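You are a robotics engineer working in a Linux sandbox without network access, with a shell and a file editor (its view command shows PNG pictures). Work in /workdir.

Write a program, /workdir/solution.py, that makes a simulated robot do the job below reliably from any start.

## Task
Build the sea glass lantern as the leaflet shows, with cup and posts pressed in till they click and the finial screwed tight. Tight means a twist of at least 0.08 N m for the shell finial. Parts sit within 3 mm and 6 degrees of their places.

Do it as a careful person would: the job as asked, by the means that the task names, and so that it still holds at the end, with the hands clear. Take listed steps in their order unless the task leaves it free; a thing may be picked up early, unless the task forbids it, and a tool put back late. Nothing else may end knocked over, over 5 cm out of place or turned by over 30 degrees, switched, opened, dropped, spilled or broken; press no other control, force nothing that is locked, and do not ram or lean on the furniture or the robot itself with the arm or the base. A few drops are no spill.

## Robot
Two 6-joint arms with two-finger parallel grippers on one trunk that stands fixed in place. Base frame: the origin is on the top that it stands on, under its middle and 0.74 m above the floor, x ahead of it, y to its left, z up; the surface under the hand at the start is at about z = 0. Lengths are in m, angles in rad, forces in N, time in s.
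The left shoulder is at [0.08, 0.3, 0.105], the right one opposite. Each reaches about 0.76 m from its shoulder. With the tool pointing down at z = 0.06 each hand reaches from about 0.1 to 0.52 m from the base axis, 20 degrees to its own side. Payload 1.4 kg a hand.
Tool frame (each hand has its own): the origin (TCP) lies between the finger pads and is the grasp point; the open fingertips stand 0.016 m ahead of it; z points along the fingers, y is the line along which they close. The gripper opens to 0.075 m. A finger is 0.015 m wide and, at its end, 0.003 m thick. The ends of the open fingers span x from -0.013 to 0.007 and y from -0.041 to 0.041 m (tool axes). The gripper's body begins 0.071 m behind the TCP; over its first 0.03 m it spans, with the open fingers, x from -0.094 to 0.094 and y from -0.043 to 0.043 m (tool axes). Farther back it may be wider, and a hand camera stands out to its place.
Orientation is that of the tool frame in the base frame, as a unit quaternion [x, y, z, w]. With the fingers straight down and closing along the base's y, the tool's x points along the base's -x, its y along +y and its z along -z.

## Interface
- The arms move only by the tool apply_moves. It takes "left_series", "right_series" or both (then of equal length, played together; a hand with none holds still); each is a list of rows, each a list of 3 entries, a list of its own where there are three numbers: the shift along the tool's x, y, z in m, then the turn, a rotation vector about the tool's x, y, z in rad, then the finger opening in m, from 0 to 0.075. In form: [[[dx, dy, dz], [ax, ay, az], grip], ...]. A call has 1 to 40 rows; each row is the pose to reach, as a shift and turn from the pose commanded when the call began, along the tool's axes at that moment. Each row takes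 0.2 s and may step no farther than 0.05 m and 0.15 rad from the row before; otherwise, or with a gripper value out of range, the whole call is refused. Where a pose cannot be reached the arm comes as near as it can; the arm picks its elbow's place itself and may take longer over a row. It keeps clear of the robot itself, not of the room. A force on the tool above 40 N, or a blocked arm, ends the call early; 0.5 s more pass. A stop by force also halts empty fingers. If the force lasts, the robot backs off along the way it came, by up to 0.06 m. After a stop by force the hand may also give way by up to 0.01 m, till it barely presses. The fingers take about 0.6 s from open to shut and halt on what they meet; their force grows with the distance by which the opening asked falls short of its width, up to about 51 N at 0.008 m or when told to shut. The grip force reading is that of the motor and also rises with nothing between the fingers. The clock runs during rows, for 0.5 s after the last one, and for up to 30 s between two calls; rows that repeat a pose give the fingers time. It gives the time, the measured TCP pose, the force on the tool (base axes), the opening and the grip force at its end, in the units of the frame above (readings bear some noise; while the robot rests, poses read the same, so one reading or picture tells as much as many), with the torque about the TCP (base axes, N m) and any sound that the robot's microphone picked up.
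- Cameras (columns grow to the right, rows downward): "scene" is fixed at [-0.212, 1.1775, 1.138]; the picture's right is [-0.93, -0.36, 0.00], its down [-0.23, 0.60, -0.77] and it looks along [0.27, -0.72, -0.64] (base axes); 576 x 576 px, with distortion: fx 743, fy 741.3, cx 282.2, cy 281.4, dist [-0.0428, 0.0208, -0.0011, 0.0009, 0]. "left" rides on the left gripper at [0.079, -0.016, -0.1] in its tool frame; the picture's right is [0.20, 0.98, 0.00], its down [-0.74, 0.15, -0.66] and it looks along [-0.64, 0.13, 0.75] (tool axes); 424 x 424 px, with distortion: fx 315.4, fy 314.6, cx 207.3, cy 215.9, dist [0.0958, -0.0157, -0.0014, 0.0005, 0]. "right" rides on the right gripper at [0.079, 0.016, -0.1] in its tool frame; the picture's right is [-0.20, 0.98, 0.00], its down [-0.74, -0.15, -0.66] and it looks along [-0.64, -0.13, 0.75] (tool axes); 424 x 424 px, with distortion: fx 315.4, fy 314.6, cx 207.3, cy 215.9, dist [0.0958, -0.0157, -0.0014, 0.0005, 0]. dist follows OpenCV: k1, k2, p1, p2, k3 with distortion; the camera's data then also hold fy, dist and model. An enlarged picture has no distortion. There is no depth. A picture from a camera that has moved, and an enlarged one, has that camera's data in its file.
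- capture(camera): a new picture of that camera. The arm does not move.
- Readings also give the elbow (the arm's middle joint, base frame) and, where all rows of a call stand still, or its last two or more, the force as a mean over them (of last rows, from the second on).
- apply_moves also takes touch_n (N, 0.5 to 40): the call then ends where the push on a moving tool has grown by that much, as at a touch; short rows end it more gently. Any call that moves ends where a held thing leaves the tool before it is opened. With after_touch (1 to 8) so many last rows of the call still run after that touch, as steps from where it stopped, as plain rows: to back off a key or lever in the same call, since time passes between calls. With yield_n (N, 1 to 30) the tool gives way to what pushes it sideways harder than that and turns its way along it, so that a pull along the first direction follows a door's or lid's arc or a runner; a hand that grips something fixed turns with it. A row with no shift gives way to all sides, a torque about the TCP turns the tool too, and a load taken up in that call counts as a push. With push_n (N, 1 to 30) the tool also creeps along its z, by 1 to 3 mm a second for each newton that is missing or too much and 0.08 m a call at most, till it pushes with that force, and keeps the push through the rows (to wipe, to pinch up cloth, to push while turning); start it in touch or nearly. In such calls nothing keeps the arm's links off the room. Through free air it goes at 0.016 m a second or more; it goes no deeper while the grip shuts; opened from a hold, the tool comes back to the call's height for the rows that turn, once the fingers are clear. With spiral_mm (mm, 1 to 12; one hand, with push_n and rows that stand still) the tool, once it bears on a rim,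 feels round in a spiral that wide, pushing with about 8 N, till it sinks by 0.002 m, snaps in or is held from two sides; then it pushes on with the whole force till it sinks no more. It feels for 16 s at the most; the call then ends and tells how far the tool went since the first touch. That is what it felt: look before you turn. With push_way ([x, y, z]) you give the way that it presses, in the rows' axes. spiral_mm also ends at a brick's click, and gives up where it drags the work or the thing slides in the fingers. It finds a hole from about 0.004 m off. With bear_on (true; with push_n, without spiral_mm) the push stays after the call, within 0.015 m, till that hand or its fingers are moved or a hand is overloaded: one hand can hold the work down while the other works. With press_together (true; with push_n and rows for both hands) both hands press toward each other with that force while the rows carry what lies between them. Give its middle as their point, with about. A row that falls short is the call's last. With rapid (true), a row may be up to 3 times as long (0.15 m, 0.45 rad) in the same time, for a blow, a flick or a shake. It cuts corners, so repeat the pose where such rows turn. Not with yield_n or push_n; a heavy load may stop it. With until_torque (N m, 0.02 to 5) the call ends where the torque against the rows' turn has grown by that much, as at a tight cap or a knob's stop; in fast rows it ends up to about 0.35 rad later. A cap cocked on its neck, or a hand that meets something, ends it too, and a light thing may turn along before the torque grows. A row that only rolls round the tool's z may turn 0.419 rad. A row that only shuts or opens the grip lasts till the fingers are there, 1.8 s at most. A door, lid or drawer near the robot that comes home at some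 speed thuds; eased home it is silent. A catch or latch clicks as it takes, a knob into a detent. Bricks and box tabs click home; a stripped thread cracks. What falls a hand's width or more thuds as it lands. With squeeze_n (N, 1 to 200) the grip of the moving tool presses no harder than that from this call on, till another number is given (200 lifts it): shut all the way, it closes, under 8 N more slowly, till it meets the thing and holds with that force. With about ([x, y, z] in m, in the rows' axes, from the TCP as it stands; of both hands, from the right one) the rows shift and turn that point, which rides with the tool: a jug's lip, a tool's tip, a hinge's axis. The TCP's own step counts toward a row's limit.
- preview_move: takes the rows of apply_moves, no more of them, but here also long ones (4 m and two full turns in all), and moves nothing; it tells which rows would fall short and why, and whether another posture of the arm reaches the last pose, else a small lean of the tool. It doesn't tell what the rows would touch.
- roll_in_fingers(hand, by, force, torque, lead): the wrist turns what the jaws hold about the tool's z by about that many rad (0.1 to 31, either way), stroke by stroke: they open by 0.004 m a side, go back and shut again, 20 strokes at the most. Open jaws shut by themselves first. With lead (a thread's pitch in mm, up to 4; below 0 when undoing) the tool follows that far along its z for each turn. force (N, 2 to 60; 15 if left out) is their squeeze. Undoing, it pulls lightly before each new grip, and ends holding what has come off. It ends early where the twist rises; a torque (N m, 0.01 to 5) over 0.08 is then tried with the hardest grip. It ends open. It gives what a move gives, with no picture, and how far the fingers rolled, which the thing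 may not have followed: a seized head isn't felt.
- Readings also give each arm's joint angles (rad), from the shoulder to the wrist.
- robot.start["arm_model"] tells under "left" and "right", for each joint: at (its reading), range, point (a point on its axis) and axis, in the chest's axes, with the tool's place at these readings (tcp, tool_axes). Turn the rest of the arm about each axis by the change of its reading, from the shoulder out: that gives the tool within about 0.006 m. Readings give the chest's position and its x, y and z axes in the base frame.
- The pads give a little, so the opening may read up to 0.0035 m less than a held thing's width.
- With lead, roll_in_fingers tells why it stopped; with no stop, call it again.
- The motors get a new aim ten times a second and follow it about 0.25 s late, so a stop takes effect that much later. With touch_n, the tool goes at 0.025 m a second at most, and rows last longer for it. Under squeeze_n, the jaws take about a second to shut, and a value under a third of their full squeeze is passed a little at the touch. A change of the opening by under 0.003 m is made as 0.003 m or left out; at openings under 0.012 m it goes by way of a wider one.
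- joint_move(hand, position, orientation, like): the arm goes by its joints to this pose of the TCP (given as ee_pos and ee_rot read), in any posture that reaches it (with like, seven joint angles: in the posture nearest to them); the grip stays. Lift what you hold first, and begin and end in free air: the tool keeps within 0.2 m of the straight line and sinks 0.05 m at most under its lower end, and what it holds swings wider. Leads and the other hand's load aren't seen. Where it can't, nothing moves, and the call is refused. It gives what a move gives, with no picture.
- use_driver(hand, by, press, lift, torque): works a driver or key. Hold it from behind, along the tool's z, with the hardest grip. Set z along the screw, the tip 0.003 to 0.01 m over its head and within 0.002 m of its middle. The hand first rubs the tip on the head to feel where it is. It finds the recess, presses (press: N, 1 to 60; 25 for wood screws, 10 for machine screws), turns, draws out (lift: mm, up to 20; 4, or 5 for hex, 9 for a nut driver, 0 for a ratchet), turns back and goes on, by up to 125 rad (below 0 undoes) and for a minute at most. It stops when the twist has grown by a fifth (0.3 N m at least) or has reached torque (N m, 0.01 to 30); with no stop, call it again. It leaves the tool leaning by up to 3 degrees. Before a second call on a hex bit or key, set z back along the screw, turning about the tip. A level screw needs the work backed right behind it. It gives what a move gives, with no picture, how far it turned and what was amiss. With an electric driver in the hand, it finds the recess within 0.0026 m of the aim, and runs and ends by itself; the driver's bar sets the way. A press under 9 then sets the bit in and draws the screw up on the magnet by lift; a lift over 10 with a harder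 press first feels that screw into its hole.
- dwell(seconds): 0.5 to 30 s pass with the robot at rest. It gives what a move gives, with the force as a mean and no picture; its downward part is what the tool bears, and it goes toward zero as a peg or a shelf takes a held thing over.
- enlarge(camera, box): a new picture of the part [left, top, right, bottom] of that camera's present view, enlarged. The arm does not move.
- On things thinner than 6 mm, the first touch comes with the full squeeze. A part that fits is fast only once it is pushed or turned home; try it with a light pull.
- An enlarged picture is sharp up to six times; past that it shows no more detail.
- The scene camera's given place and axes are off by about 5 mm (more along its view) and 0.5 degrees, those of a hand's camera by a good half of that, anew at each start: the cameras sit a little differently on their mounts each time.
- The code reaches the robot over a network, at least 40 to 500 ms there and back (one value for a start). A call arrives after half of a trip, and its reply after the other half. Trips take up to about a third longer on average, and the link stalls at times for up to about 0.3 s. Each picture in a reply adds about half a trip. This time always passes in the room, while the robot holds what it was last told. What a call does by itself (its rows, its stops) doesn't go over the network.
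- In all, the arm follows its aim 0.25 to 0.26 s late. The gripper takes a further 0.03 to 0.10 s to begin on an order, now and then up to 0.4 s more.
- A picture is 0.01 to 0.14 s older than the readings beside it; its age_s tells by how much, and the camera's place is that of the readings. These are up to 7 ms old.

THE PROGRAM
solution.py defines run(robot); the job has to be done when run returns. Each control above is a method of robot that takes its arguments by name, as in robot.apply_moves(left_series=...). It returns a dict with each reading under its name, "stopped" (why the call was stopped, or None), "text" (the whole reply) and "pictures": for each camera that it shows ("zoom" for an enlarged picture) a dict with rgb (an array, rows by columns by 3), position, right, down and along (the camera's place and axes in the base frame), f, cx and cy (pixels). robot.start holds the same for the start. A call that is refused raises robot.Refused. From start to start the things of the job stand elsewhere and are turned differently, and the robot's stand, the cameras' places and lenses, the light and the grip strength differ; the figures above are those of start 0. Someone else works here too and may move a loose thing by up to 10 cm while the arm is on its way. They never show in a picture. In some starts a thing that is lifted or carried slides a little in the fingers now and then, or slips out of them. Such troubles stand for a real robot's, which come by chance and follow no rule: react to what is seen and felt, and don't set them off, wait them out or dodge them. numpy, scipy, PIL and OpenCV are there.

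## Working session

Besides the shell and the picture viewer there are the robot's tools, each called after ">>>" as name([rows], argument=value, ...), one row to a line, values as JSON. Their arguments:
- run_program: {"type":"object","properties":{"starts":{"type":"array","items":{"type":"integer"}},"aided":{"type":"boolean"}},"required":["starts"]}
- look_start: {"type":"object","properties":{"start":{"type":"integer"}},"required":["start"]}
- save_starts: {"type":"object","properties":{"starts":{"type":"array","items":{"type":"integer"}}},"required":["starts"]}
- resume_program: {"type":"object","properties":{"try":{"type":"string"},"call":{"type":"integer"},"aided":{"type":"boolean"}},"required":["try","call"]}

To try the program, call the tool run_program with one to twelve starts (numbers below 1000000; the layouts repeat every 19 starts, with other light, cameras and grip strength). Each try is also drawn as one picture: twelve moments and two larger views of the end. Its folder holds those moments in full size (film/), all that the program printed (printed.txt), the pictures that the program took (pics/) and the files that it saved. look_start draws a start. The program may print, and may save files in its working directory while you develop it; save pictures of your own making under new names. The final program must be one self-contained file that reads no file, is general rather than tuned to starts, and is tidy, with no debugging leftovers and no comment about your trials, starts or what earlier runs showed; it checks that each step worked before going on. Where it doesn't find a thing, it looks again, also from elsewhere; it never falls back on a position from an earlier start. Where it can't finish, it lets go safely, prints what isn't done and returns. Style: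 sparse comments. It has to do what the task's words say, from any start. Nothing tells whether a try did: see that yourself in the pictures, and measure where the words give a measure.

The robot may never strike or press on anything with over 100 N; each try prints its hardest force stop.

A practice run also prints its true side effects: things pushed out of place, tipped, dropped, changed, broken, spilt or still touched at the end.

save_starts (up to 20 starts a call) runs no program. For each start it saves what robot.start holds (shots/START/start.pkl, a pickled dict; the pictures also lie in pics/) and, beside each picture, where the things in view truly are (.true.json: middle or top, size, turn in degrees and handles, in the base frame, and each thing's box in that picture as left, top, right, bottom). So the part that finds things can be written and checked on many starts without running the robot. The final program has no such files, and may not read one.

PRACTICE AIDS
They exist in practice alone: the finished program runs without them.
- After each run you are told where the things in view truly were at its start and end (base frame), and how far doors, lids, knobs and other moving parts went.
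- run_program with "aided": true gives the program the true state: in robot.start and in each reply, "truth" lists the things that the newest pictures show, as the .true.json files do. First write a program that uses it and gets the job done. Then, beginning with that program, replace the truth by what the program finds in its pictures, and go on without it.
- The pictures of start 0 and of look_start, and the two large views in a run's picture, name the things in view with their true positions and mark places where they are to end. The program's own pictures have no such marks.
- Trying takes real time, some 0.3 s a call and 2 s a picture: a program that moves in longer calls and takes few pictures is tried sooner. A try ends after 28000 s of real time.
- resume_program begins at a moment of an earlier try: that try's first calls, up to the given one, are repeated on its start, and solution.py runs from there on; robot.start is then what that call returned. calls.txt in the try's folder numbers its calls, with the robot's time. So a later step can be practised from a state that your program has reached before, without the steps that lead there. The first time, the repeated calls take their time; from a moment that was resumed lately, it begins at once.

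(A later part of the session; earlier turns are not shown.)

```bash
cd /workdir && cat src/d_spot.py src/e_plan.py
```

```text
# ---------------------------------------------------------------- spotting things that are not yet known

# Colours as log red/green, log blue/green and log green, beside those of the table's wood: middle and spread.
WOOD = np.array([0.23, -0.42, 5.05])
COLOURS = {'wood': ((0, 0, -0.1), (0.035, 0.055, 0.35)), 'slate': ((-0.21, 0.36, 0), (0.04, 0.05, 0.25)),
           'white': ((-0.15, 0.27, 0.25), (0.05, 0.06, 0.2)), 'shell': ((-0.07, 0.15, -0.15), (0.04, 0.05, 0.35)),
           'copper': ((0.45, -0.35, -0.7), (0.1, 0.2, 0.5)), 'wax': ((0.32, -0.85, -0.3), (0.1, 0.35, 0.35)),
           'brass': ((0.22, -1.05, -0.65), (0.09, 0.35, 0.45)), 'blue': ((-0.35, 0.76, -0.85), (0.12, 0.14, 0.25)),
           'green': ((-0.6, -0.4, -0.55), (0.28, 0.22, 0.25))}
# For each kind its colours, and the width and height of the patch that they make.
PATCHES = {'base': (('slate',), 0.04, 0.02), 'roof': (('copper',), 0.03, 0.02), 'pane block': (('blue', 'green'), 0.05, 0.06),
           'leaflet': (('white',), 0.12, 0.13), 'candle': (('wax',), 0.015, 0.025), 'cup': (('brass',), 0.015, 0.015),
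           'frame': (('white',), 0.05, 0.01), 'post block': (('shell', 'white'), 0.05, 0.07),
           'finial': (('shell', 'white', 'brass'), 0.012, 0.014), 'post': (('shell', 'white'), 0.025, 0.01),
           'pane': (('blue', 'green'), 0.03, 0.003)}
CELL = 0.005
FLOOR_GRID = np.stack(np.meshgrid(np.arange(-0.1, 1.1, CELL), np.arange(-0.9, 0.6, CELL), [0.0]), -1)[:, :, 0]
TABLE = Shape([box((-0.4, 0.4), (-0.5, 0.5), (-0.03, 0))], loop(rectangle(0.4, 0.5, 0)))


def tints(picture, pixels):
    logs = np.log(picture.tone ** 2 + 2)
    red, green, blue = np.moveaxis(cv2.remap(logs, pixels.astype(np.float32), None, cv2.INTER_LINEAR, borderMode=cv2.BORDER_REPLICATE), -1, 0)
    return np.stack([red - green, blue - green, green], -1)


def likeness(tint, colours):
    """How surely the tints are of one of the colours rather than of bare wood or anything else."""
    def odds(colour):
        middle, width = COLOURS[colour]
        return np.exp(-0.5 * (((tint - middle) / width) ** 2).sum(-1))

    best = np.max([odds(colour) for colour in colours], 0)
    return best / (best + odds('wood') + 0.03)


class Scan:
    """The colours of a picture, laid out on the plane of the table; what is known there is blanked."""

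    def __init__(self, world, picture):
        self.world, self.picture = world, picture
        eye = world.pose(world.cameras[picture.camera])
        self.eye, pixels = eye[:3, 3], picture.pixels(eye, FLOOR_GRID)
        self.shown = picture.shows(pixels, 1) & (apply(inverse(eye), FLOOR_GRID)[..., 2] > 0.05)
        self.tint = tints(picture, np.clip(pixels, 0, picture.size))
        bare = self.bare() & (FLOOR_GRID[..., 0] < FRONT_WALL) & (FLOOR_GRID[..., 1] > world.wall)
        wood = self.tint[bare & (np.abs(self.tint - WOOD) < (0.13, 0.15, 0.7)).all(-1)]
        self.wood = np.median(wood, 0) if len(wood) > 200 else WOOD

    def bare(self):
        coarse = self.shown[::2, ::2].copy()
        coarse[coarse] = ~self.world.hidden(FLOOR_GRID[::2, ::2][coarse] + 0.001 * UP, self.picture.camera, self.eye)
        return self.shown & (cv2.erode(cv2.resize(coarse.astype(np.uint8), self.shown.shape[::-1], interpolation=cv2.INTER_NEAREST), np.ones((3, 3))) > 0)

    def patches(self, kind, bare, count=4):
        """The middles of the patches on the table that have the colours and the size of a kind of thing, the best first."""
        colours, width, height = PATCHES[kind]
        like = np.zeros(bare.shape, np.float32)
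        like[bare] = likeness(self.tint[bare] - self.wood, colours)
        score = cv2.GaussianBlur(like, (0, 0), width / CELL) - 0.8 * cv2.GaussianBlur(like, (0, 0), 2 * width / CELL)
        middles = self.eye + (FLOOR_GRID - self.eye) * (1 - height / self.eye[2])
        peaks = (score >= cv2.dilate(score, np.ones((int(width / CELL) * 2 + 1,) * 2))) & (score > 0.04)
        peaks &= (middles[..., 0] < FRONT_WALL) & (np.abs(middles[..., 1]) < 0.6)
        order = np.argsort(-score[peaks])[:count]
        self.scores = score[peaks][order]  # DEBUG
        return middles[peaks][order]

    def colour_share(self, bodies, colours):
        """How much of what shows of the bodies has one of the colours."""
        world = self.world
        points = np.vstack([apply(world.pose(body), 0.9 * body.shape.skin + 0.1 * body.shape.middle) for body in bodies])
        pixels = self.picture.pixels(world.pose(world.cameras[self.picture.camera]), points)
        pixels = pixels[self.picture.shows(pixels) & ~world.hidden(points, self.picture.camera, self.eye, bodies)]
        return likeness(tints(self.picture, pixels[None])[0] - self.wood, colours).mean() if len(pixels) > 20 else 0.0


def rests_of(kind):
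    """The poses in which a thing can rest on the table, with its middle over the origin."""
    lying = {'post': 0.01, 'candle': 0.02, 'finial': 0.014}
    middle = SHAPES[kind].middle[2]
    return [np.eye(4)] + ([pose((-middle, 0, lying[kind]), axis_turn(1, math.pi / 2))] if kind in lying else [])


def match(world, picture, body, spot, reach, rests):
    """Put a body in the resting pose near a spot in which its edges meet the picture's best. Gives how well they do."""
    eye = world.pose(world.cameras[picture.camera])
    scale = picture.f / np.linalg.norm(spot - eye[:3, 3])
    cell = min((1, 1.5, 2, 3, 4, 6), key=lambda cell: abs(cell - body.shape.radius * scale / 30))
    step = 2.5 * cell / (body.shape.radius * scale)
    poses, outlines = [], []
    for rest in rests:
        period = max(body.shape.period, step) if rest[2, 2] else 2 * math.pi
        for yaw in np.linspace(0, period, int(period / step + 0.999), endpoint=False):
            poses.append(flat_pose(*spot[:2], 0, yaw) @ rest)
            world.put(body, poses[-1], np.zeros(6))
            sight = Sight(world, picture, world.family(body), 3 * cell)
            outlines.append((sight.pixels, sight.normals))
    scores, shifts = picture.shift_scores(outlines, cell, reach * scale)
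    counts = np.array([len(pixels) for pixels, _ in outlines])
    scores *= (counts / max(counts.max(), 1))[:, None, None] ** 0.3
    k, row, column = np.unravel_index(scores.argmax(), scores.shape)
    ray = picture.rays(eye, picture.pixels(eye, spot) + shifts[row, column])[0]
    moved = eye[:3, 3] + ray * (spot[2] - eye[2, 3]) / min(ray[2], -1e-3)
    world.put(body, shifted(poses[k], moved - spot), spread(0.05, 0.0002, 0.1, 8), about=flat_pose(*moved[:2]))
    return scores.max()


# ---------------------------------------------------------------- keeping clear

FRONT_WALL = 0.72
FAR = 0.05
JOINT_COST = np.array([1.5, 1.5, 1.2, 0.8, 0.7, 0.5])


class Failed(Exception):
    """A step could not be done."""


class NoWay(Failed):
    """An arm cannot get where it should."""


class Astray(Failed):
    """A thing is not where it was thought to be."""

    def __init__(self, body):
        super().__init__(f'the {body} was not where it should be')
        self.body = body


def other(hand):
    return HANDS[hand == 'left']


def home(hand):
    return AS_READ[hand].solve(pose(FOOT[hand] + (0.2, 0, 0.27), down_tool(0, 0.75)))


def line(A, B, count):
    step = difference(B, A)
    return np.array([nudged(A, step * share) for share in np.linspace(0, 1, count)])


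def joint_line(a, b, gap=0.05):
    return np.linspace(a, b, int(np.abs((b - a) * JOINT_COST).max() / gap) + 2)


class Room:
    """All that one hand, with what it holds, has to keep clear of."""

    def __init__(self, world, hand, gap=None, skip=(), balls=None):
        self.arm, self.wall = world.arm(hand), world.wall
        self.gap = world.gap[hand] if gap is None else gap
        held = [body for body in world.children(hand) if body not in skip]
        self.load = np.vstack([np.zeros((0, 3))] + [apply(world.local(body), body.shape.skin[:120]) for body in held])
        self.things = [(body.shape, inverse(world.pose(body))) for body in world.things()
                       if body not in skip and body.parent != hand]
        balls = world.balls(other(hand)) if balls is None else balls
        self.balls = np.vstack([POLE, np.reshape(balls, (-1, 4)) + (0, 0, 0, 0.012)] + [np.r_[FOOT[h] + 0.03 * UP, 0.06] for h in HANDS])
        self.tree = cKDTree(self.balls[:, :3])

    def clearance(self, q):
        """For each posture, the least distance to anything, up to FAR."""
        q = np.reshape(q, (-1, 6))
        points, radii = arm_balls(self.arm, q, self.gap)
        upper_arm = points[:, :UPPER_ARM_BALLS]
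        points = np.concatenate([points[:, UPPER_ARM_BALLS - 2:], apply(self.arm.forward(q), self.load)], 1)
        radii = np.r_[(radii + np.clip(0.25 * (radii - 0.012), 0, 0.008))[UPPER_ARM_BALLS - 2:], np.zeros(len(self.load))]
        gaps = np.minimum(np.minimum(points[..., 2] + 0.003, FRONT_WALL - points[..., 0]), points[..., 1] - self.wall)
        for shape, back in self.things:
            near = np.linalg.norm(points - apply(inverse(back), shape.middle), axis=-1) < shape.radius + radii + FAR
            if near.any():
                gaps[near] = np.minimum(gaps[near], shape.distance(apply(back, points[near])))
        distances, nearest = self.tree.query(points, 4, distance_upper_bound=0.15)
        gaps = np.minimum(gaps, (distances - np.r_[self.balls[:, 3], 0][nearest]).min(-1)) - radii
        hand_part = slice(HAND_BALLS - UPPER_ARM_BALLS + 2, None)
        own = np.linalg.norm(points[:, hand_part, None] - upper_arm[:, None, :-1], axis=-1).min(-1) - 0.045 - radii[hand_part]
        return np.minimum(np.minimum(gaps.min(1), own.min(1)), FAR)

    def path(self, start, goal, margin=0.02):
        """Corners of a free way through joint space."""
        ends = np.minimum(self.clearance([start, goal]) - 0.003, margin)

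        def free(a, b):
            qs = joint_line(a, b)
            need = np.full(len(qs), margin)
            for end, least in zip((start, goal), ends):
                need = np.minimum(need, least + 0.06 * np.abs((qs - end) * JOINT_COST).max(1))
            return all((self.clearance(qs[k::3]) >= need[k::3]).all() for k in range(min(3, len(qs))))

        random = np.random.default_rng(1)
        nodes, verdicts = np.array([start, goal]), {}
        for scatter in (0, 0.001, 0.15, 0.3, 0.5, 0.8):
            if scatter:
                extra = start + (goal - start) * random.choice([0, 0.5, 1], (60, 1)) + random.normal(0, scatter, (60, 6)) / JOINT_COST
                extra[:, 1] -= scatter * random.uniform(0, 2, 60)
                if scatter < 0.1:
                    extra = np.array([start + (goal - start) * share - (0, rise, 0, 0, 0, 0) for share in (0, 0.5, 1) for rise in (0.1, 0.2, 0.35, 0.6)])
                extra = np.clip(extra, self.arm.low + 0.1, self.arm.high - 0.1)
                extra = extra[self.arm.reach(self.arm.forward(extra))[1] > 0]
                nodes = np.vstack([nodes, extra[self.clearance(extra) > margin + 0.005][:25]])
            costs = np.linalg.norm((nodes[:, None] - nodes) * JOINT_COST, axis=2) + 0.15
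            for _ in range(40):
                for (i, j), verdict in verdicts.items():
                    costs[i, j] = costs[j, i] = costs[i, j] if verdict else 0
                before = dijkstra(costs, indices=1, return_predecessors=True)[1]
                if before[0] < 0:
                    break
                way = [0]
                while way[-1] != 1:
                    way.append(before[way[-1]])
                for step in zip(way, way[1:]):
                    if step not in verdicts:
                        verdicts[step] = free(*nodes[list(step)])
                    if not verdicts[step]:
                        break
                else:
                    return nodes[way]
        if margin > 0.012:
            return self.path(start, goal, 0.012)
        raise NoWay(f'the {self.arm.hand} arm found no free way')


# ---------------------------------------------------------------- where to look from

def looking_along(direction, roll):
    z = unit(direction)
    x = unit(np.cross((0.01, 1.0, 0.02), z))
    return np.stack([x, np.cross(z, x), z], -1) @ axis_turn(2, roll)


def vantages(world, hand, target, distances, heights, random, count=4000):
    """Postures and camera places from which the target shows in the part of the picture that the fingers leave free."""
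    azimuth, height = random.uniform(-math.pi, math.pi, count), random.uniform(*heights, count) * DEGREE
    away = np.c_[np.cos(azimuth) * np.cos(height), np.sin(azimuth) * np.cos(height), np.sin(height)]
    ray = np.c_[random.uniform(-0.2, 0.2, count), random.uniform(-0.42, -0.25, count), np.ones(count)]
    R = looking_along(-away, random.uniform(-math.pi, math.pi, count)) @ np.swapaxes(looking_along(ray, 0.0), 1, 2)
    eyes = target + away * random.uniform(*distances, (count, 1))
    q, room = world.arm(hand).reach(pose(eyes, R) @ inverse(world.local(world.cameras[hand])))
    return q[room > 0.06], eyes[room > 0.06]


# ---------------------------------------------------------------- grasps

STANDOFF = 0.065
Grasp = collections.namedtuple('Grasp', 'hand tool opening goal postures')


def pinch(heading, tilt, point, tips=None):
    """A tool pose at a point; with tips, at the height where the fingers' lowest corner lies at that level."""
    z = point[2] if tips is None else tips + 0.016 * math.cos(tilt) + 0.007 * abs(math.sin(tilt))
    return pose((point[0], point[1], z), down_tool(heading, tilt))


def crosswise(height, depths, headings=24):
    """Grasps across a thing's axis from all sides, with the fingertips that far past it."""
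    return [(pinch(h, t, (0, 0, height)) @ flat_pose(0, 0, depth - 0.016, flip), 0.5 * abs(t - 1.0) + 60 * (depths[0] - depth))
            for h in np.arange(headings) * 2 * math.pi / headings for t in np.arange(20, 161, 5) * DEGREE
            for depth in depths for flip in (0, math.pi)]


def grasps_of(kind):
    """Tool poses in the thing's frame, each with what it costs."""
    sides, around = np.arange(4) * math.pi / 2, np.arange(24) * math.pi / 12
    tilts = np.arange(0, 46, 5) * DEGREE
    if kind == 'post':
        return [(pinch(h, t, (0, 0, z)), t + 8 * abs(z - 0.097)) for h in sides for t in tilts for z in (0.097, 0.085)]
    if kind == 'pane':
        return [(pinch(h, t, (0.03 * max(t - 0.45, 0) * math.cos(h), 0, z)), 0.5 * t + 8 * abs(z - 0.08)) for h in sides[::2]
                for t in tilts + 0.1 for z in (0.087, 0.08, 0.073) if t < 0.7 + 20 * (z - 0.073)]
    if kind == 'frame':
        return [(flat_pose(0, 0, 0, side) @ pinch(h, t, (0, 0.0501), 0.001), t) for side in sides for h in sides[::2] for t in tilts]
    if kind == 'base':
        return [(flat_pose(0, 0, 0, side) @ pinch(h, 0, (x - 0.003 * math.cos(h), 0.0643), 0.019), 0) for side in sides for h in sides[::2] for x in (-PITCH, PITCH)]
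    if kind == 'roof':
        return [(pinch(h, t, (-0.01 * math.sin(t) * math.cos(h), -0.01 * math.sin(t) * math.sin(h)), 0.032), t) for h in sides for t in tilts]
    if kind == 'finial':
        return crosswise(0.017, (0.008, 0.004))
    tips = {'cup': 0.005, 'candle': 0.019}[kind]
    return [(pinch(h, t, (-0.007 * math.sin(t) * math.cos(h), -0.007 * math.sin(t) * math.sin(h)), tips), t) for h in around for t in tilts]


# Width between the fingers, opening on the way, squeeze, the lift that frees it, and the height over its seat where it enters.
Handling = collections.namedtuple('Handling', 'width opening squeeze lift entry')
HANDLING = {'base': Handling(0.0115, 0.026, 200, 0.0, 0.0), 'cup': Handling(0.047, 0.072, 40, 0.03, 0.007),
            'candle': Handling(0.04, 0.068, 18, 0.03, 0.013), 'post': Handling(0.02, 0.036, 200, 0.032, 0.014),
            'pane': Handling(0.003, 0.02, 200, 0.03, 0.11), 'frame': Handling(0.022, 0.042, 200, 0.03, 0.01),
            'roof': Handling(0.034, 0.058, 200, 0.03, 0.008), 'finial': Handling(0.028, 0.042, 25, 0.03, 0.008)}
GRASPS = {kind: [np.array(column) for column in zip(*grasps_of(kind))] for kind in HANDLING}
HOVER = 0.018


def backed_off(T, by=STANDOFF):
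    return T @ pose((0, 0, -by))


def variants(shape, T):
    """The poses in which a shape looks the same as in T."""
    return T[..., None, :, :] @ pose(R=axis_turn(2, np.arange(0, 2 * math.pi - 0.01, shape.period or math.pi / 12)))


def stations(T, rise):
    """Tool poses at a grasp or release: backed off, there, and lifted."""
    return np.stack([backed_off(T), T, shifted(T, rise * UP)], -3)


def comfort(q, room):
    """The cost of postures: near limits, or with a wrist that is turned far."""
    wrist = 0.2 * q[..., 1, 4] ** 4 + 0.05 * q[..., 1, 5] ** 2
    stretch = 0.4 * np.maximum(q[..., 1, 1] - 0.6, 0)
    return np.where(room.min(-1) > 0, 3 * np.maximum(0.12 - room.min(-1), 0) + wrist + stretch, np.inf)


def rated(arm, tools, handling, rise):
    """Postures for the stations of tool poses, and their cost; it has no end where the hand would meet the table."""
    corners = np.array([(0.0, handling.opening / 2, 0.016), (-0.094, 0.043, -0.06), (0.1, 0.02, -0.09)])
    above = apply(tools, np.vstack([corners, corners * (1, -1, 1)]))[..., 2].min(-1) > 0.001
    # High up, the wrist turns freely only with the camera under the hand.
    above &= (tools[..., 2, 0] < 0.1) | (tools[..., 2, 3] < 0.1)
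    q, cost = np.zeros(above.shape + (3, 6)), np.full(above.shape, np.inf)
    q[above], room = arm.reach(stations(tools[above], rise))
    cost[above] = comfort(q[above], room)
    return q, cost


def ease(world, kind, start, goals):
    """For each row of goals, the least cost of taking a thing from start to one of them, judged by reach alone."""
    handling, (tools, costs) = HANDLING[kind], GRASPS[kind]
    least = np.full(goals.shape[:-3], np.inf)
    for arm in map(world.arm, HANDS):
        cost = costs + rated(arm, start @ tools, handling, handling.lift)[1]
        good = np.argsort(cost)[:min(32, np.isfinite(cost).sum())]
        if len(good):
            cost = cost[good] + rated(arm, goals[..., None, :, :] @ tools[good], handling, handling.entry + HOVER)[1]
            least = np.minimum(least, cost.min((-1, -2)))
    return least


def plan_grasp(world, body, goals, start=None, hover=None, spare=0.0):
    """The best way to take the body from where it is and to leave it at one of the goals, or None."""
    handling, held = HANDLING[body.kind], body.parent in HANDS and start is None
    start = world.pose(body) if start is None else start
    tools, costs = (inverse(world.local(body))[None], 0) if held else GRASPS[body.kind]
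    options, found = [], {}
    for hand in [body.parent] if held else HANDS:
        picks, cost = rated(world.arm(hand), start @ tools, handling, handling.lift)
        cost = np.zeros(1) if held else costs + cost
        good = np.flatnonzero(np.isfinite(cost))
        places, more = rated(world.arm(hand), goals @ tools[good, None], handling, handling.entry + HOVER if hover is None else hover)
        cost = cost[good, None] + more
        options += [(cost[i, j], hand, good[i], j, picks[good[i]], places[i, j]) for i, j in np.argwhere(np.isfinite(cost))]
    rooms = {hand: Room(world, hand, handling.opening, [body], ()) for hand in HANDS}

    def tightness(key, hand, q, spare=0.0):
        if key not in found:
            clear = rooms[hand].clearance(np.vstack([np.linspace(q[0], q[1], 4), q[2]])).min() - spare
            found[key] = np.inf if clear < (0.0015 if body.kind != 'base' else -0.009) else 60 * max(0.006 - clear, 0)
        return found[key]

    best, best_cost = None, np.inf
    for cost, hand, i, j, pick, place in sorted(options, key=lambda option: option[0]):
        if cost >= best_cost or len(found) > 600:
            break
        cost += 0 if held else tightness((hand, i), hand, pick)
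        cost += tightness((hand, i, j), hand, place, spare) if cost < best_cost else 0
        if cost < best_cost:
            best, best_cost = Grasp(hand, tools[i], handling.opening, j, place if held else pick), cost
    return best
```

```bash
cd /workdir && cat src/f_rig.py src/h_work.py
```

```text
# ---------------------------------------------------------------- driving the robot

OPEN = 0.075
STIFFNESS = np.array([80.0, 80.0, 80.0, 10.0, 10.0, 10.0])
FRICTION_LAG = np.array([0.0045, 0.007, 0.008, 0.0065, 0.0065, 0.0055])


class Rig:
    """Moves the arms in true joint angles and keeps the world up to date."""

    def __init__(self, robot):
        self.robot, self.world, self.reply = robot, World(robot.start), robot.start
        self.aim = dict(self.world.q)
        self.grip = {hand: OPEN for hand in HANDS}
        self.bias = {hand: np.zeros(6) for hand in HANDS}
        self.lenses = {camera: Picture(camera, data) for camera, data in robot.start['pictures'].items()}
        self.heard, self.adrift = [], {hand: False for hand in HANDS}

    def send(self, hand, aims, grips=None, **options):
        """Command these joint readings, a row each. Gives why the call was stopped, or None."""
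        arm, grips = AS_READ[hand], [self.grip[hand]] * len(aims) if grips is None else grips
        rows, last = [], self.aim[hand]
        for aim, grip in zip(aims, grips):
            step = difference(arm.forward(aim), arm.forward(last))
            parts = int(max(np.linalg.norm(step[:3]) / 0.042, np.linalg.norm(step[3:]) / 0.13)) + 1
            rows += [(part, grip) for part in np.linspace(last, aim, parts + 1)[1:]]
            last = aim
        for first in range(0, len(rows), 40):
            chunk = rows[first:first + 40]
            steps = inverse(arm.forward(self.aim[hand])) @ arm.forward([aim for aim, _ in chunk])
            series = [[T[:3, 3].tolist(), turn_vector(T[:3, :3]).tolist(), float(grip)] for T, (_, grip) in zip(steps, chunk)]
            self.reply = self.robot.apply_moves(**{hand + '_series': series}, **options)
            cut = self.reply['stopped'] or ('out of reach' if 'out of reach' in self.reply['text'] else None)
            q = joint_reading(self.reply, hand)
            way = [aim - chunk[-1][0] + q for aim, _ in chunk] if len(chunk) > 6 and not cut else ()
            self.world.note_joints(hand, q, way)
            self.world.gap = {h: self.reply[h + '_finger_gap'] for h in HANDS}
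            self.aim[hand], self.grip[hand] = q if cut else chunk[-1][0], chunk[-1][1]
            self.heard += [word for word in ('click', 'snap', 'thud', 'crack') if word in self.reply['text']]
            self.adrift[hand] = self.adrift[hand] or cut == 'out of reach'
            trace_call(self, hand, cut, options)  # DEBUG
            for body in self.world.children(hand):
                if self.grip[hand] == 0 and self.world.gap[hand] < max(HANDLING[body.kind].width - 0.007, 0.0008):
                    raise Astray(body)
            if cut:
                return cut
        return None

    def follow(self, hand, path, pace=1.0, **options):
        """Go smoothly along true joint angles, leading each joint by the lag that its friction causes."""
        path = np.asarray(path) - self.world.joint_errors(hand, path)
        path = np.vstack([self.world.q[hand]] + [joint_line(a, b)[1:] for a, b in zip([self.world.q[hand], *path], path)])
        tools = AS_READ[hand].forward(path)
        turns = np.linalg.norm(np.diff(tools[:, :3, :3], axis=0), axis=(1, 2)) / math.sqrt(2)
        lengths = np.max([np.linalg.norm(np.diff(tools[:, :3, 3], axis=0), axis=1) / 0.04, turns / 0.12,
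                          np.abs(np.diff(path, axis=0)).max(1) / 0.15], 0) / pace
        reached = np.r_[0, np.cumsum(lengths + 1e-9)]
        speeds = np.arange(1, int(reached[-1]) + 4)
        speeds = np.minimum(np.minimum(speeds, speeds[::-1]), 3.0)
        rows = np.array([np.interp(np.cumsum(speeds) / speeds.sum() * reached[-1], reached, joint) for joint in path.T]).T
        lead, aims = self.aim[hand] - self.world.q[hand] - self.bias[hand], []
        for before, row in zip([path[0], *rows], rows):
            lead = np.clip(lead + 4 * (row - before), -FRICTION_LAG, FRICTION_LAG)
            aims.append(row + lead * (1 + PLAY / FRICTION_LAG) + self.bias[hand])
        cut = self.send(hand, aims + aims[-1:], **options)
        if not cut and reached[-1] * pace > 3:
            self.bias[hand] += 0.25 * np.clip(self.aim[hand] - self.world.q[hand] - lead - self.bias[hand], -0.008, 0.008)
        return cut

    def travel(self, hand, q, pace=1.0, skip=()):
        """Go to a posture by a free way."""
        path = Room(self.world, hand, skip=skip).path(self.world.joints(hand), q)
        cut = self.follow(hand, path[1:], pace)
        if self.adrift[hand] and not cut:
            self.anchor(hand)
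        return cut

    def anchor(self, hand):
        """After a row fell short the commanded pose is unknown; a move by the joints sets it again."""
        T, angles = AS_READ[hand].forward(self.aim[hand]), self.reply[hand + '_joint angles']
        try:
            self.reply = self.robot.joint_move(hand=hand, position=T[:3, 3].tolist(), like=angles,
                                               orientation=Rotation.from_matrix(T[:3, :3]).as_quat().tolist())
        except self.robot.Refused:
            return
        self.adrift[hand] = False
        self.world.note_joints(hand, joint_reading(self.reply, hand))
        note('   anchored', (self.aim[hand] - self.world.q[hand]) * 1000)  # DEBUG

    def slide(self, hand, T, pace=0.4, **options):
        """Move the tool in a straight line."""
        here = self.world.pose(hand)
        step = difference(T, here)
        count = int(max(np.linalg.norm(step[:3]) / 0.01, np.linalg.norm(step[3:]) / 0.05)) + 2
        return self.follow(hand, self.world.arm(hand).solve(line(here, T, count)[1:]), pace, **options)

    def creep(self, hand, T):
        """A short move by the readings. A joint that goes on the same way keeps the lead that it has."""
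        world = self.world
        miss = world.arm(hand).solve(T) - world.joints(hand)
        way = np.sign(miss)
        lead = np.clip((self.aim[hand] - world.q[hand] - self.bias[hand]) * way, FRICTION_LAG, 3 * FRICTION_LAG)
        aim = world.q[hand] + miss + way * (lead + PLAY) + world.play[hand] + self.bias[hand]
        aim = np.where(np.abs(miss) > 0.0012, aim, self.aim[hand])
        return self.send(hand, [(aim + self.aim[hand]) / 2, aim, aim])

    def nudge(self, hand, T, centre=(0, 0, 0), within=0.0006, tries=3):
        """Correct small misses of the tool pose; they count at the centre, given in the tool's frame."""
        for _ in range(tries):
            if np.linalg.norm((apply(T, centre) - apply(self.world.pose(hand), centre)) * (1, 1, 0.3)) > within:
                self.creep(hand, T)

    def lean(self, hand, rest, point, start, end):
        """From the aim rest, push straight down at a point with a force that goes from start to end."""
        give = -self.world.arm(hand).jacobian(self.world.joints(hand), point)[2] / STIFFNESS
        forces = np.r_[np.linspace(start, end, int(abs(end - start) / 4) + 2)[1:], end]
        return self.send(hand, rest + give * forces[:, None])

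    def set_grip(self, hand, opening, **options):
        self.send(hand, [self.aim[hand]] * 2, [opening] * 2, **options)
        return self.world.gap[hand]

    def picture(self, camera, points=None, margin=0.01):
        """A new picture: the whole view, or an enlargement that just holds the points."""
        lens, data = self.lenses[camera], None
        if points is not None:
            eye = self.world.pose(self.world.cameras[camera])
            pixels = np.clip(lens.pixels(eye, points), 0, lens.size - 1)
            pad = margin * lens.f / np.linalg.norm(np.mean(points, 0) - eye[:3, 3])
            half = max(np.ptp(pixels, axis=0).max() / 2 + pad, lens.size[0] / 12)
            if half < 0.42 * lens.size[0]:
                middle = np.clip((pixels.min(0) + pixels.max(0)) / 2, half, lens.size - half)
                data = self.robot.enlarge(camera=camera, box=np.r_[middle - half, middle + half].tolist())['pictures']['zoom']
        if data is None:
            data = self.robot.capture(camera=camera)['pictures'][camera]
        picture = Picture(camera, data)
        trace_picture(self, picture, data)  # DEBUG
        return picture


# ---------------------------------------------------------------- handling things

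LANDMARKS = ('base', 'roof', 'frame', 'pane block', 'post block')
BUMPED = spread(0.008, 0, 0, 5)
SLIDING = np.array([0.0015, 0.0002, 0.0015, 0.005, 0.04, 0.005])
SET_DOWN = spread(0.003, 0.0003, 0.3, 3)


class Worker:
    """Looks at things, takes them and sets them down."""

    def __init__(self, robot):
        self.rig = Rig(robot)
        self.world, self.random = self.rig.world, np.random.default_rng(0)

    def known(self, kind):
        return [body for body in self.world.things() if body.kind == kind]

    def corners(self, bodies):
        return np.vstack([apply(self.world.pose(body), body.shape.corners) for body in bodies])

    def see(self, picture, bodies, least=0.7, fewest=25):
        """Fit a group of bodies to a picture; one that stands on the table may have been shifted a little."""
        world, root = self.world, bodies[0]
        seen = observe(world, picture, bodies, least, fewest)
        if seen is not None:  # DEBUG
            note('   see', picture.number, picture.camera, '%s %.2f n%d s%.0f' % world.last, 'OK' if seen else 'NO')  # DEBUG
        if seen is False and root.parent is None:
            P = world.P.copy()
            world.doubt(root, BUMPED, flat_pose(*world.pose(root)[:3, 3]))
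            seen = bool(observe(world, picture, bodies, 0.83, 110))
            world.P = world.P if seen else P
            note('   again', '%s %.2f n%d s%.0f' % world.last, seen)  # DEBUG
        return seen

    def see_landmarks(self, picture):
        for kind in LANDMARKS:
            for body in self.known(kind):
                if body.parent is None:
                    self.see(picture, self.world.family(body), 0.8, 110)

    def look(self, camera, *groups, points=None, margin=0.012):
        """Take a picture of groups of bodies and fit each group in turn."""
        points = self.corners(sum(groups, [])) if points is None else points
        picture = self.rig.picture(camera, points, margin)
        seen = [self.see(picture, group) for group in groups]
        sketch(self.world, picture, text=str(seen))  # DEBUG
        return seen

    def group_of(self, body):
        return self.world.family(body.parent if isinstance(body.parent, Body) else body)

    def in_view(self, camera, points, but):
        eye, lens = self.world.pose(self.world.cameras[camera]), self.rig.lenses[camera]
        ahead = apply(inverse(eye), points)[:, 2] > 0.05
        return (ahead & lens.shows(lens.pixels(eye, points), 10) & ~self.world.hidden(points, camera, eye[:3, 3], but)).mean()

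    def park(self, hand):
        self.rig.travel(hand, home(hand))

    def swept(self, hand, postures):
        """Balls that fill the arm in all these postures."""
        balls, radii = arm_balls(self.world.arm(hand), np.asarray(postures), OPEN)
        balls = np.c_[balls.reshape(-1, 3), np.tile(radii, len(balls))]
        return balls[balls[:, 3] > 0.005]

    def make_way(self, hand, postures):
        """Send the other arm home if it is near these postures."""
        room = Room(self.world, other(hand), skip=self.world.things(), balls=self.swept(hand, postures))
        if room.clearance(self.world.joints(other(hand)))[0] < 0.015:
            self.park(other(hand))

    def go(self, hand, q, later=()):
        self.make_way(hand, [q, *later])
        try:
            cut = self.rig.travel(hand, q)
        except NoWay:
            self.park(other(hand))
            cut = self.rig.travel(hand, q)
        if cut:
            raise Failed(f'the {hand} arm was stopped on its way')

    def watch(self, hand, points, cost, distances=(0.2, 0.36), heights=(15, 70), balls=None, but=()):
        """Bring a camera to a place that shows the points well; cost rates postures and places."""
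        world = self.world
        q, eyes = vantages(world, hand, np.mean(points, 0), distances, heights, self.random)
        costs = cost(q, eyes) + 0.1 * np.linalg.norm((q - world.joints(hand)) * JOINT_COST, axis=1)
        order = np.argsort(costs)[:200]
        order = order[Room(world, hand, balls=balls).clearance(q[order]) > 0.025][:30] if len(order) else order
        hidden = [world.hidden(points, hand, eyes[k], but, [other(hand)]).mean() for k in order]
        for k in order[np.argsort(costs[order] + 3 * np.array(hidden))][:3]:
            try:
                return not self.rig.travel(hand, q[k])
            except NoWay:
                continue
        return False

    def calibrate(self, hand, views):
        """Look at the large things from widely different postures, which shows the arm's errors."""
        world, visited = self.world, [self.world.joints(hand)]
        for k in range(views):
            near = sorted((body for kind in LANDMARKS[:3] for body in self.known(kind)),
                          key=lambda body: (body.kind != 'base', np.linalg.norm(world.pose(body)[:3, 3] - FOOT[hand])))
            body = near[k % 3 == 2 and len(near) > 1]

            def sameness(q, eyes):
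                return 2 * np.linalg.norm(eyes - world.pose(body)[:3, 3], axis=1) - np.linalg.norm(q[:, None] - visited, axis=2).min(1)

            if self.watch(hand, self.corners([body]), sameness, (0.22, 0.42), (30, 85), but=[body]):
                visited.append(world.joints(hand))
                before = world.pose(hand)  # DEBUG
                picture = self.rig.picture(hand)
                self.see_landmarks(picture)
                note('calibrate', hand, difference(world.pose(hand), before) * 1000)  # DEBUG
                sketch(world, picture)  # DEBUG

    def take(self, body, grasp):
        """Go to the body, look again, grip it and lift it."""
        world, rig, hand, handling = self.world, self.rig, grasp.hand, HANDLING[body.kind]
        note('take', body, hand, 'tilt %.0f' % (tilt_of(world.pose(body) @ grasp.tool @ pose(R=DOWN)) / DEGREE), grasp.postures[1])  # DEBUG
        rig.grip[hand] = grasp.opening
        self.go(hand, grasp.postures[0], grasp.postures)
        if not self.look(hand, self.group_of(body), points=self.corners([body]), margin=0.03)[0]:
            raise Astray(body)
        rig.slide(hand, backed_off(world.pose(body) @ grasp.tool, 0.03))
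        self.look(hand, self.group_of(body), points=self.corners([body]), margin=0.02)
        rig.slide(hand, world.pose(body) @ grasp.tool, 0.3)
        rig.nudge(hand, world.pose(body) @ grasp.tool, within=0.0009, tries=2)
        miss = difference(inverse(grasp.tool) @ inverse(world.pose(body)) @ world.pose(hand), np.eye(4))
        gap = rig.set_grip(hand, 0.0, squeeze_n=handling.squeeze)
        note('   miss', miss * 1000, 'gap %.1f' % (gap * 1000), rig.reply[hand + '_grasp_force'])  # DEBUG
        if not max(handling.width - 0.005, 0.001) < gap < handling.width + 0.005:
            self.withdraw(hand, grasp.opening)
            raise Astray(body)
        local = inverse(grasp.tool @ nudged(np.eye(4), miss * (1, 0, 1, 0, 1, 0)))
        world.put(body, local, np.array([0.0012, 0.0005, 0.0012, 0.012, 0.03, 0.012]), hand, np.eye(4))
        if handling.lift:
            rig.slide(hand, shifted(world.pose(hand), handling.lift * UP), 0.25)

    def withdraw(self, hand, opening):
        self.rig.set_grip(hand, opening)
        way = line(self.world.pose(hand), backed_off(self.world.pose(hand)), 8)
        reached = np.cumprod(self.world.arm(hand).reach(way)[1] > 0.01 - LIMIT_ROOM).sum()
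        self.rig.slide(hand, way[max(reached - 1, 0)])

    def release(self, body, parent, local, sigmas):
        hand = body.parent
        self.world.put(body, local, sigmas, parent, flat_pose(*local[:3, 3]))
        self.withdraw(hand, HANDLING[body.kind].opening)

    def free_spots(self, body):
        """Poses at which the body could rest on the table, clear of all else, the nearest first."""
        world, here = self.world, self.world.pose(body)[:3, 3] * (1, 1, 0)
        spots = np.vstack([apply(world.pose(body), body.shape.middle) * (1, 1, 0),
                           list(itertools.product(np.arange(0.14, 0.46, 0.04), np.arange(-0.38, 0.39, 0.04), [0]))])
        gaps = np.min([thing.shape.distance(apply(inverse(world.pose(thing)), spots + 0.01 * UP))
                       for thing in world.things() if thing is not body]
                      + [np.linalg.norm(spots - FOOT[hand], axis=1) - 0.12 for hand in HANDS], 0)
        spots = spots[gaps > body.shape.radius + 0.02]
        chosen = []
        for spot in spots[np.argsort(np.linalg.norm(spots - here, axis=1))]:
            if all(np.linalg.norm(spot - taken) > 0.11 for taken in chosen):
                chosen.append(spot)
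        return np.array([flat_pose(*spot, yaw) @ rest for spot in chosen[:6] for rest in rests_of(body.kind)
                         for yaw in np.arange(8) * math.pi / 4]).reshape(-1, 4, 4)

    def set_down(self, body, rest):
        """Put a held body on the table."""
        world, rig, hand = self.world, self.rig, body.parent
        tool = rest @ inverse(world.local(body))
        self.go(hand, world.arm(hand).solve(shifted(tool, 0.03 * UP)))
        world.doubt(body, SLIDING, np.eye(4))
        self.look(hand, [body])
        tool = rest @ inverse(world.local(body))
        rig.slide(hand, shifted(tool, 0.003 * UP), 0.25)
        rig.creep(hand, shifted(tool, -0.002 * UP))
        self.release(body, None, rest, SET_DOWN)
        if not self.look(hand, [body], margin=0.03)[0]:
            raise Astray(body)

    def relay(self, body, goals):
        """Lay the body down anew, in a pose from which it can be taken to one of the goals."""
        world, rests = self.world, self.free_spots(body)
        first = ease(world, body.kind, world.pose(body), variants(body.shape, rests))
        costs = np.array([cost + ease(world, body.kind, rest, goals) if cost < np.inf else cost for cost, rest in zip(first, rests)])
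        costs += np.linalg.norm(rests[:, :2, 3] - world.pose(body)[:2, 3], axis=1)
        for k in np.argsort(costs)[:min(12, np.isfinite(costs).sum())]:
            options = variants(body.shape, rests[k])
            grasp = plan_grasp(world, body, goals, start=rests[k]) and plan_grasp(world, body, options)
            if grasp:
                note('relay', body, rests[k][:3, 3], rests[k][:3, 2])  # DEBUG
                if body.parent not in HANDS:
                    self.take(body, grasp)
                return self.set_down(body, options[grasp.goal])
        raise Failed(f'no arm can take the {body} to its place')
```

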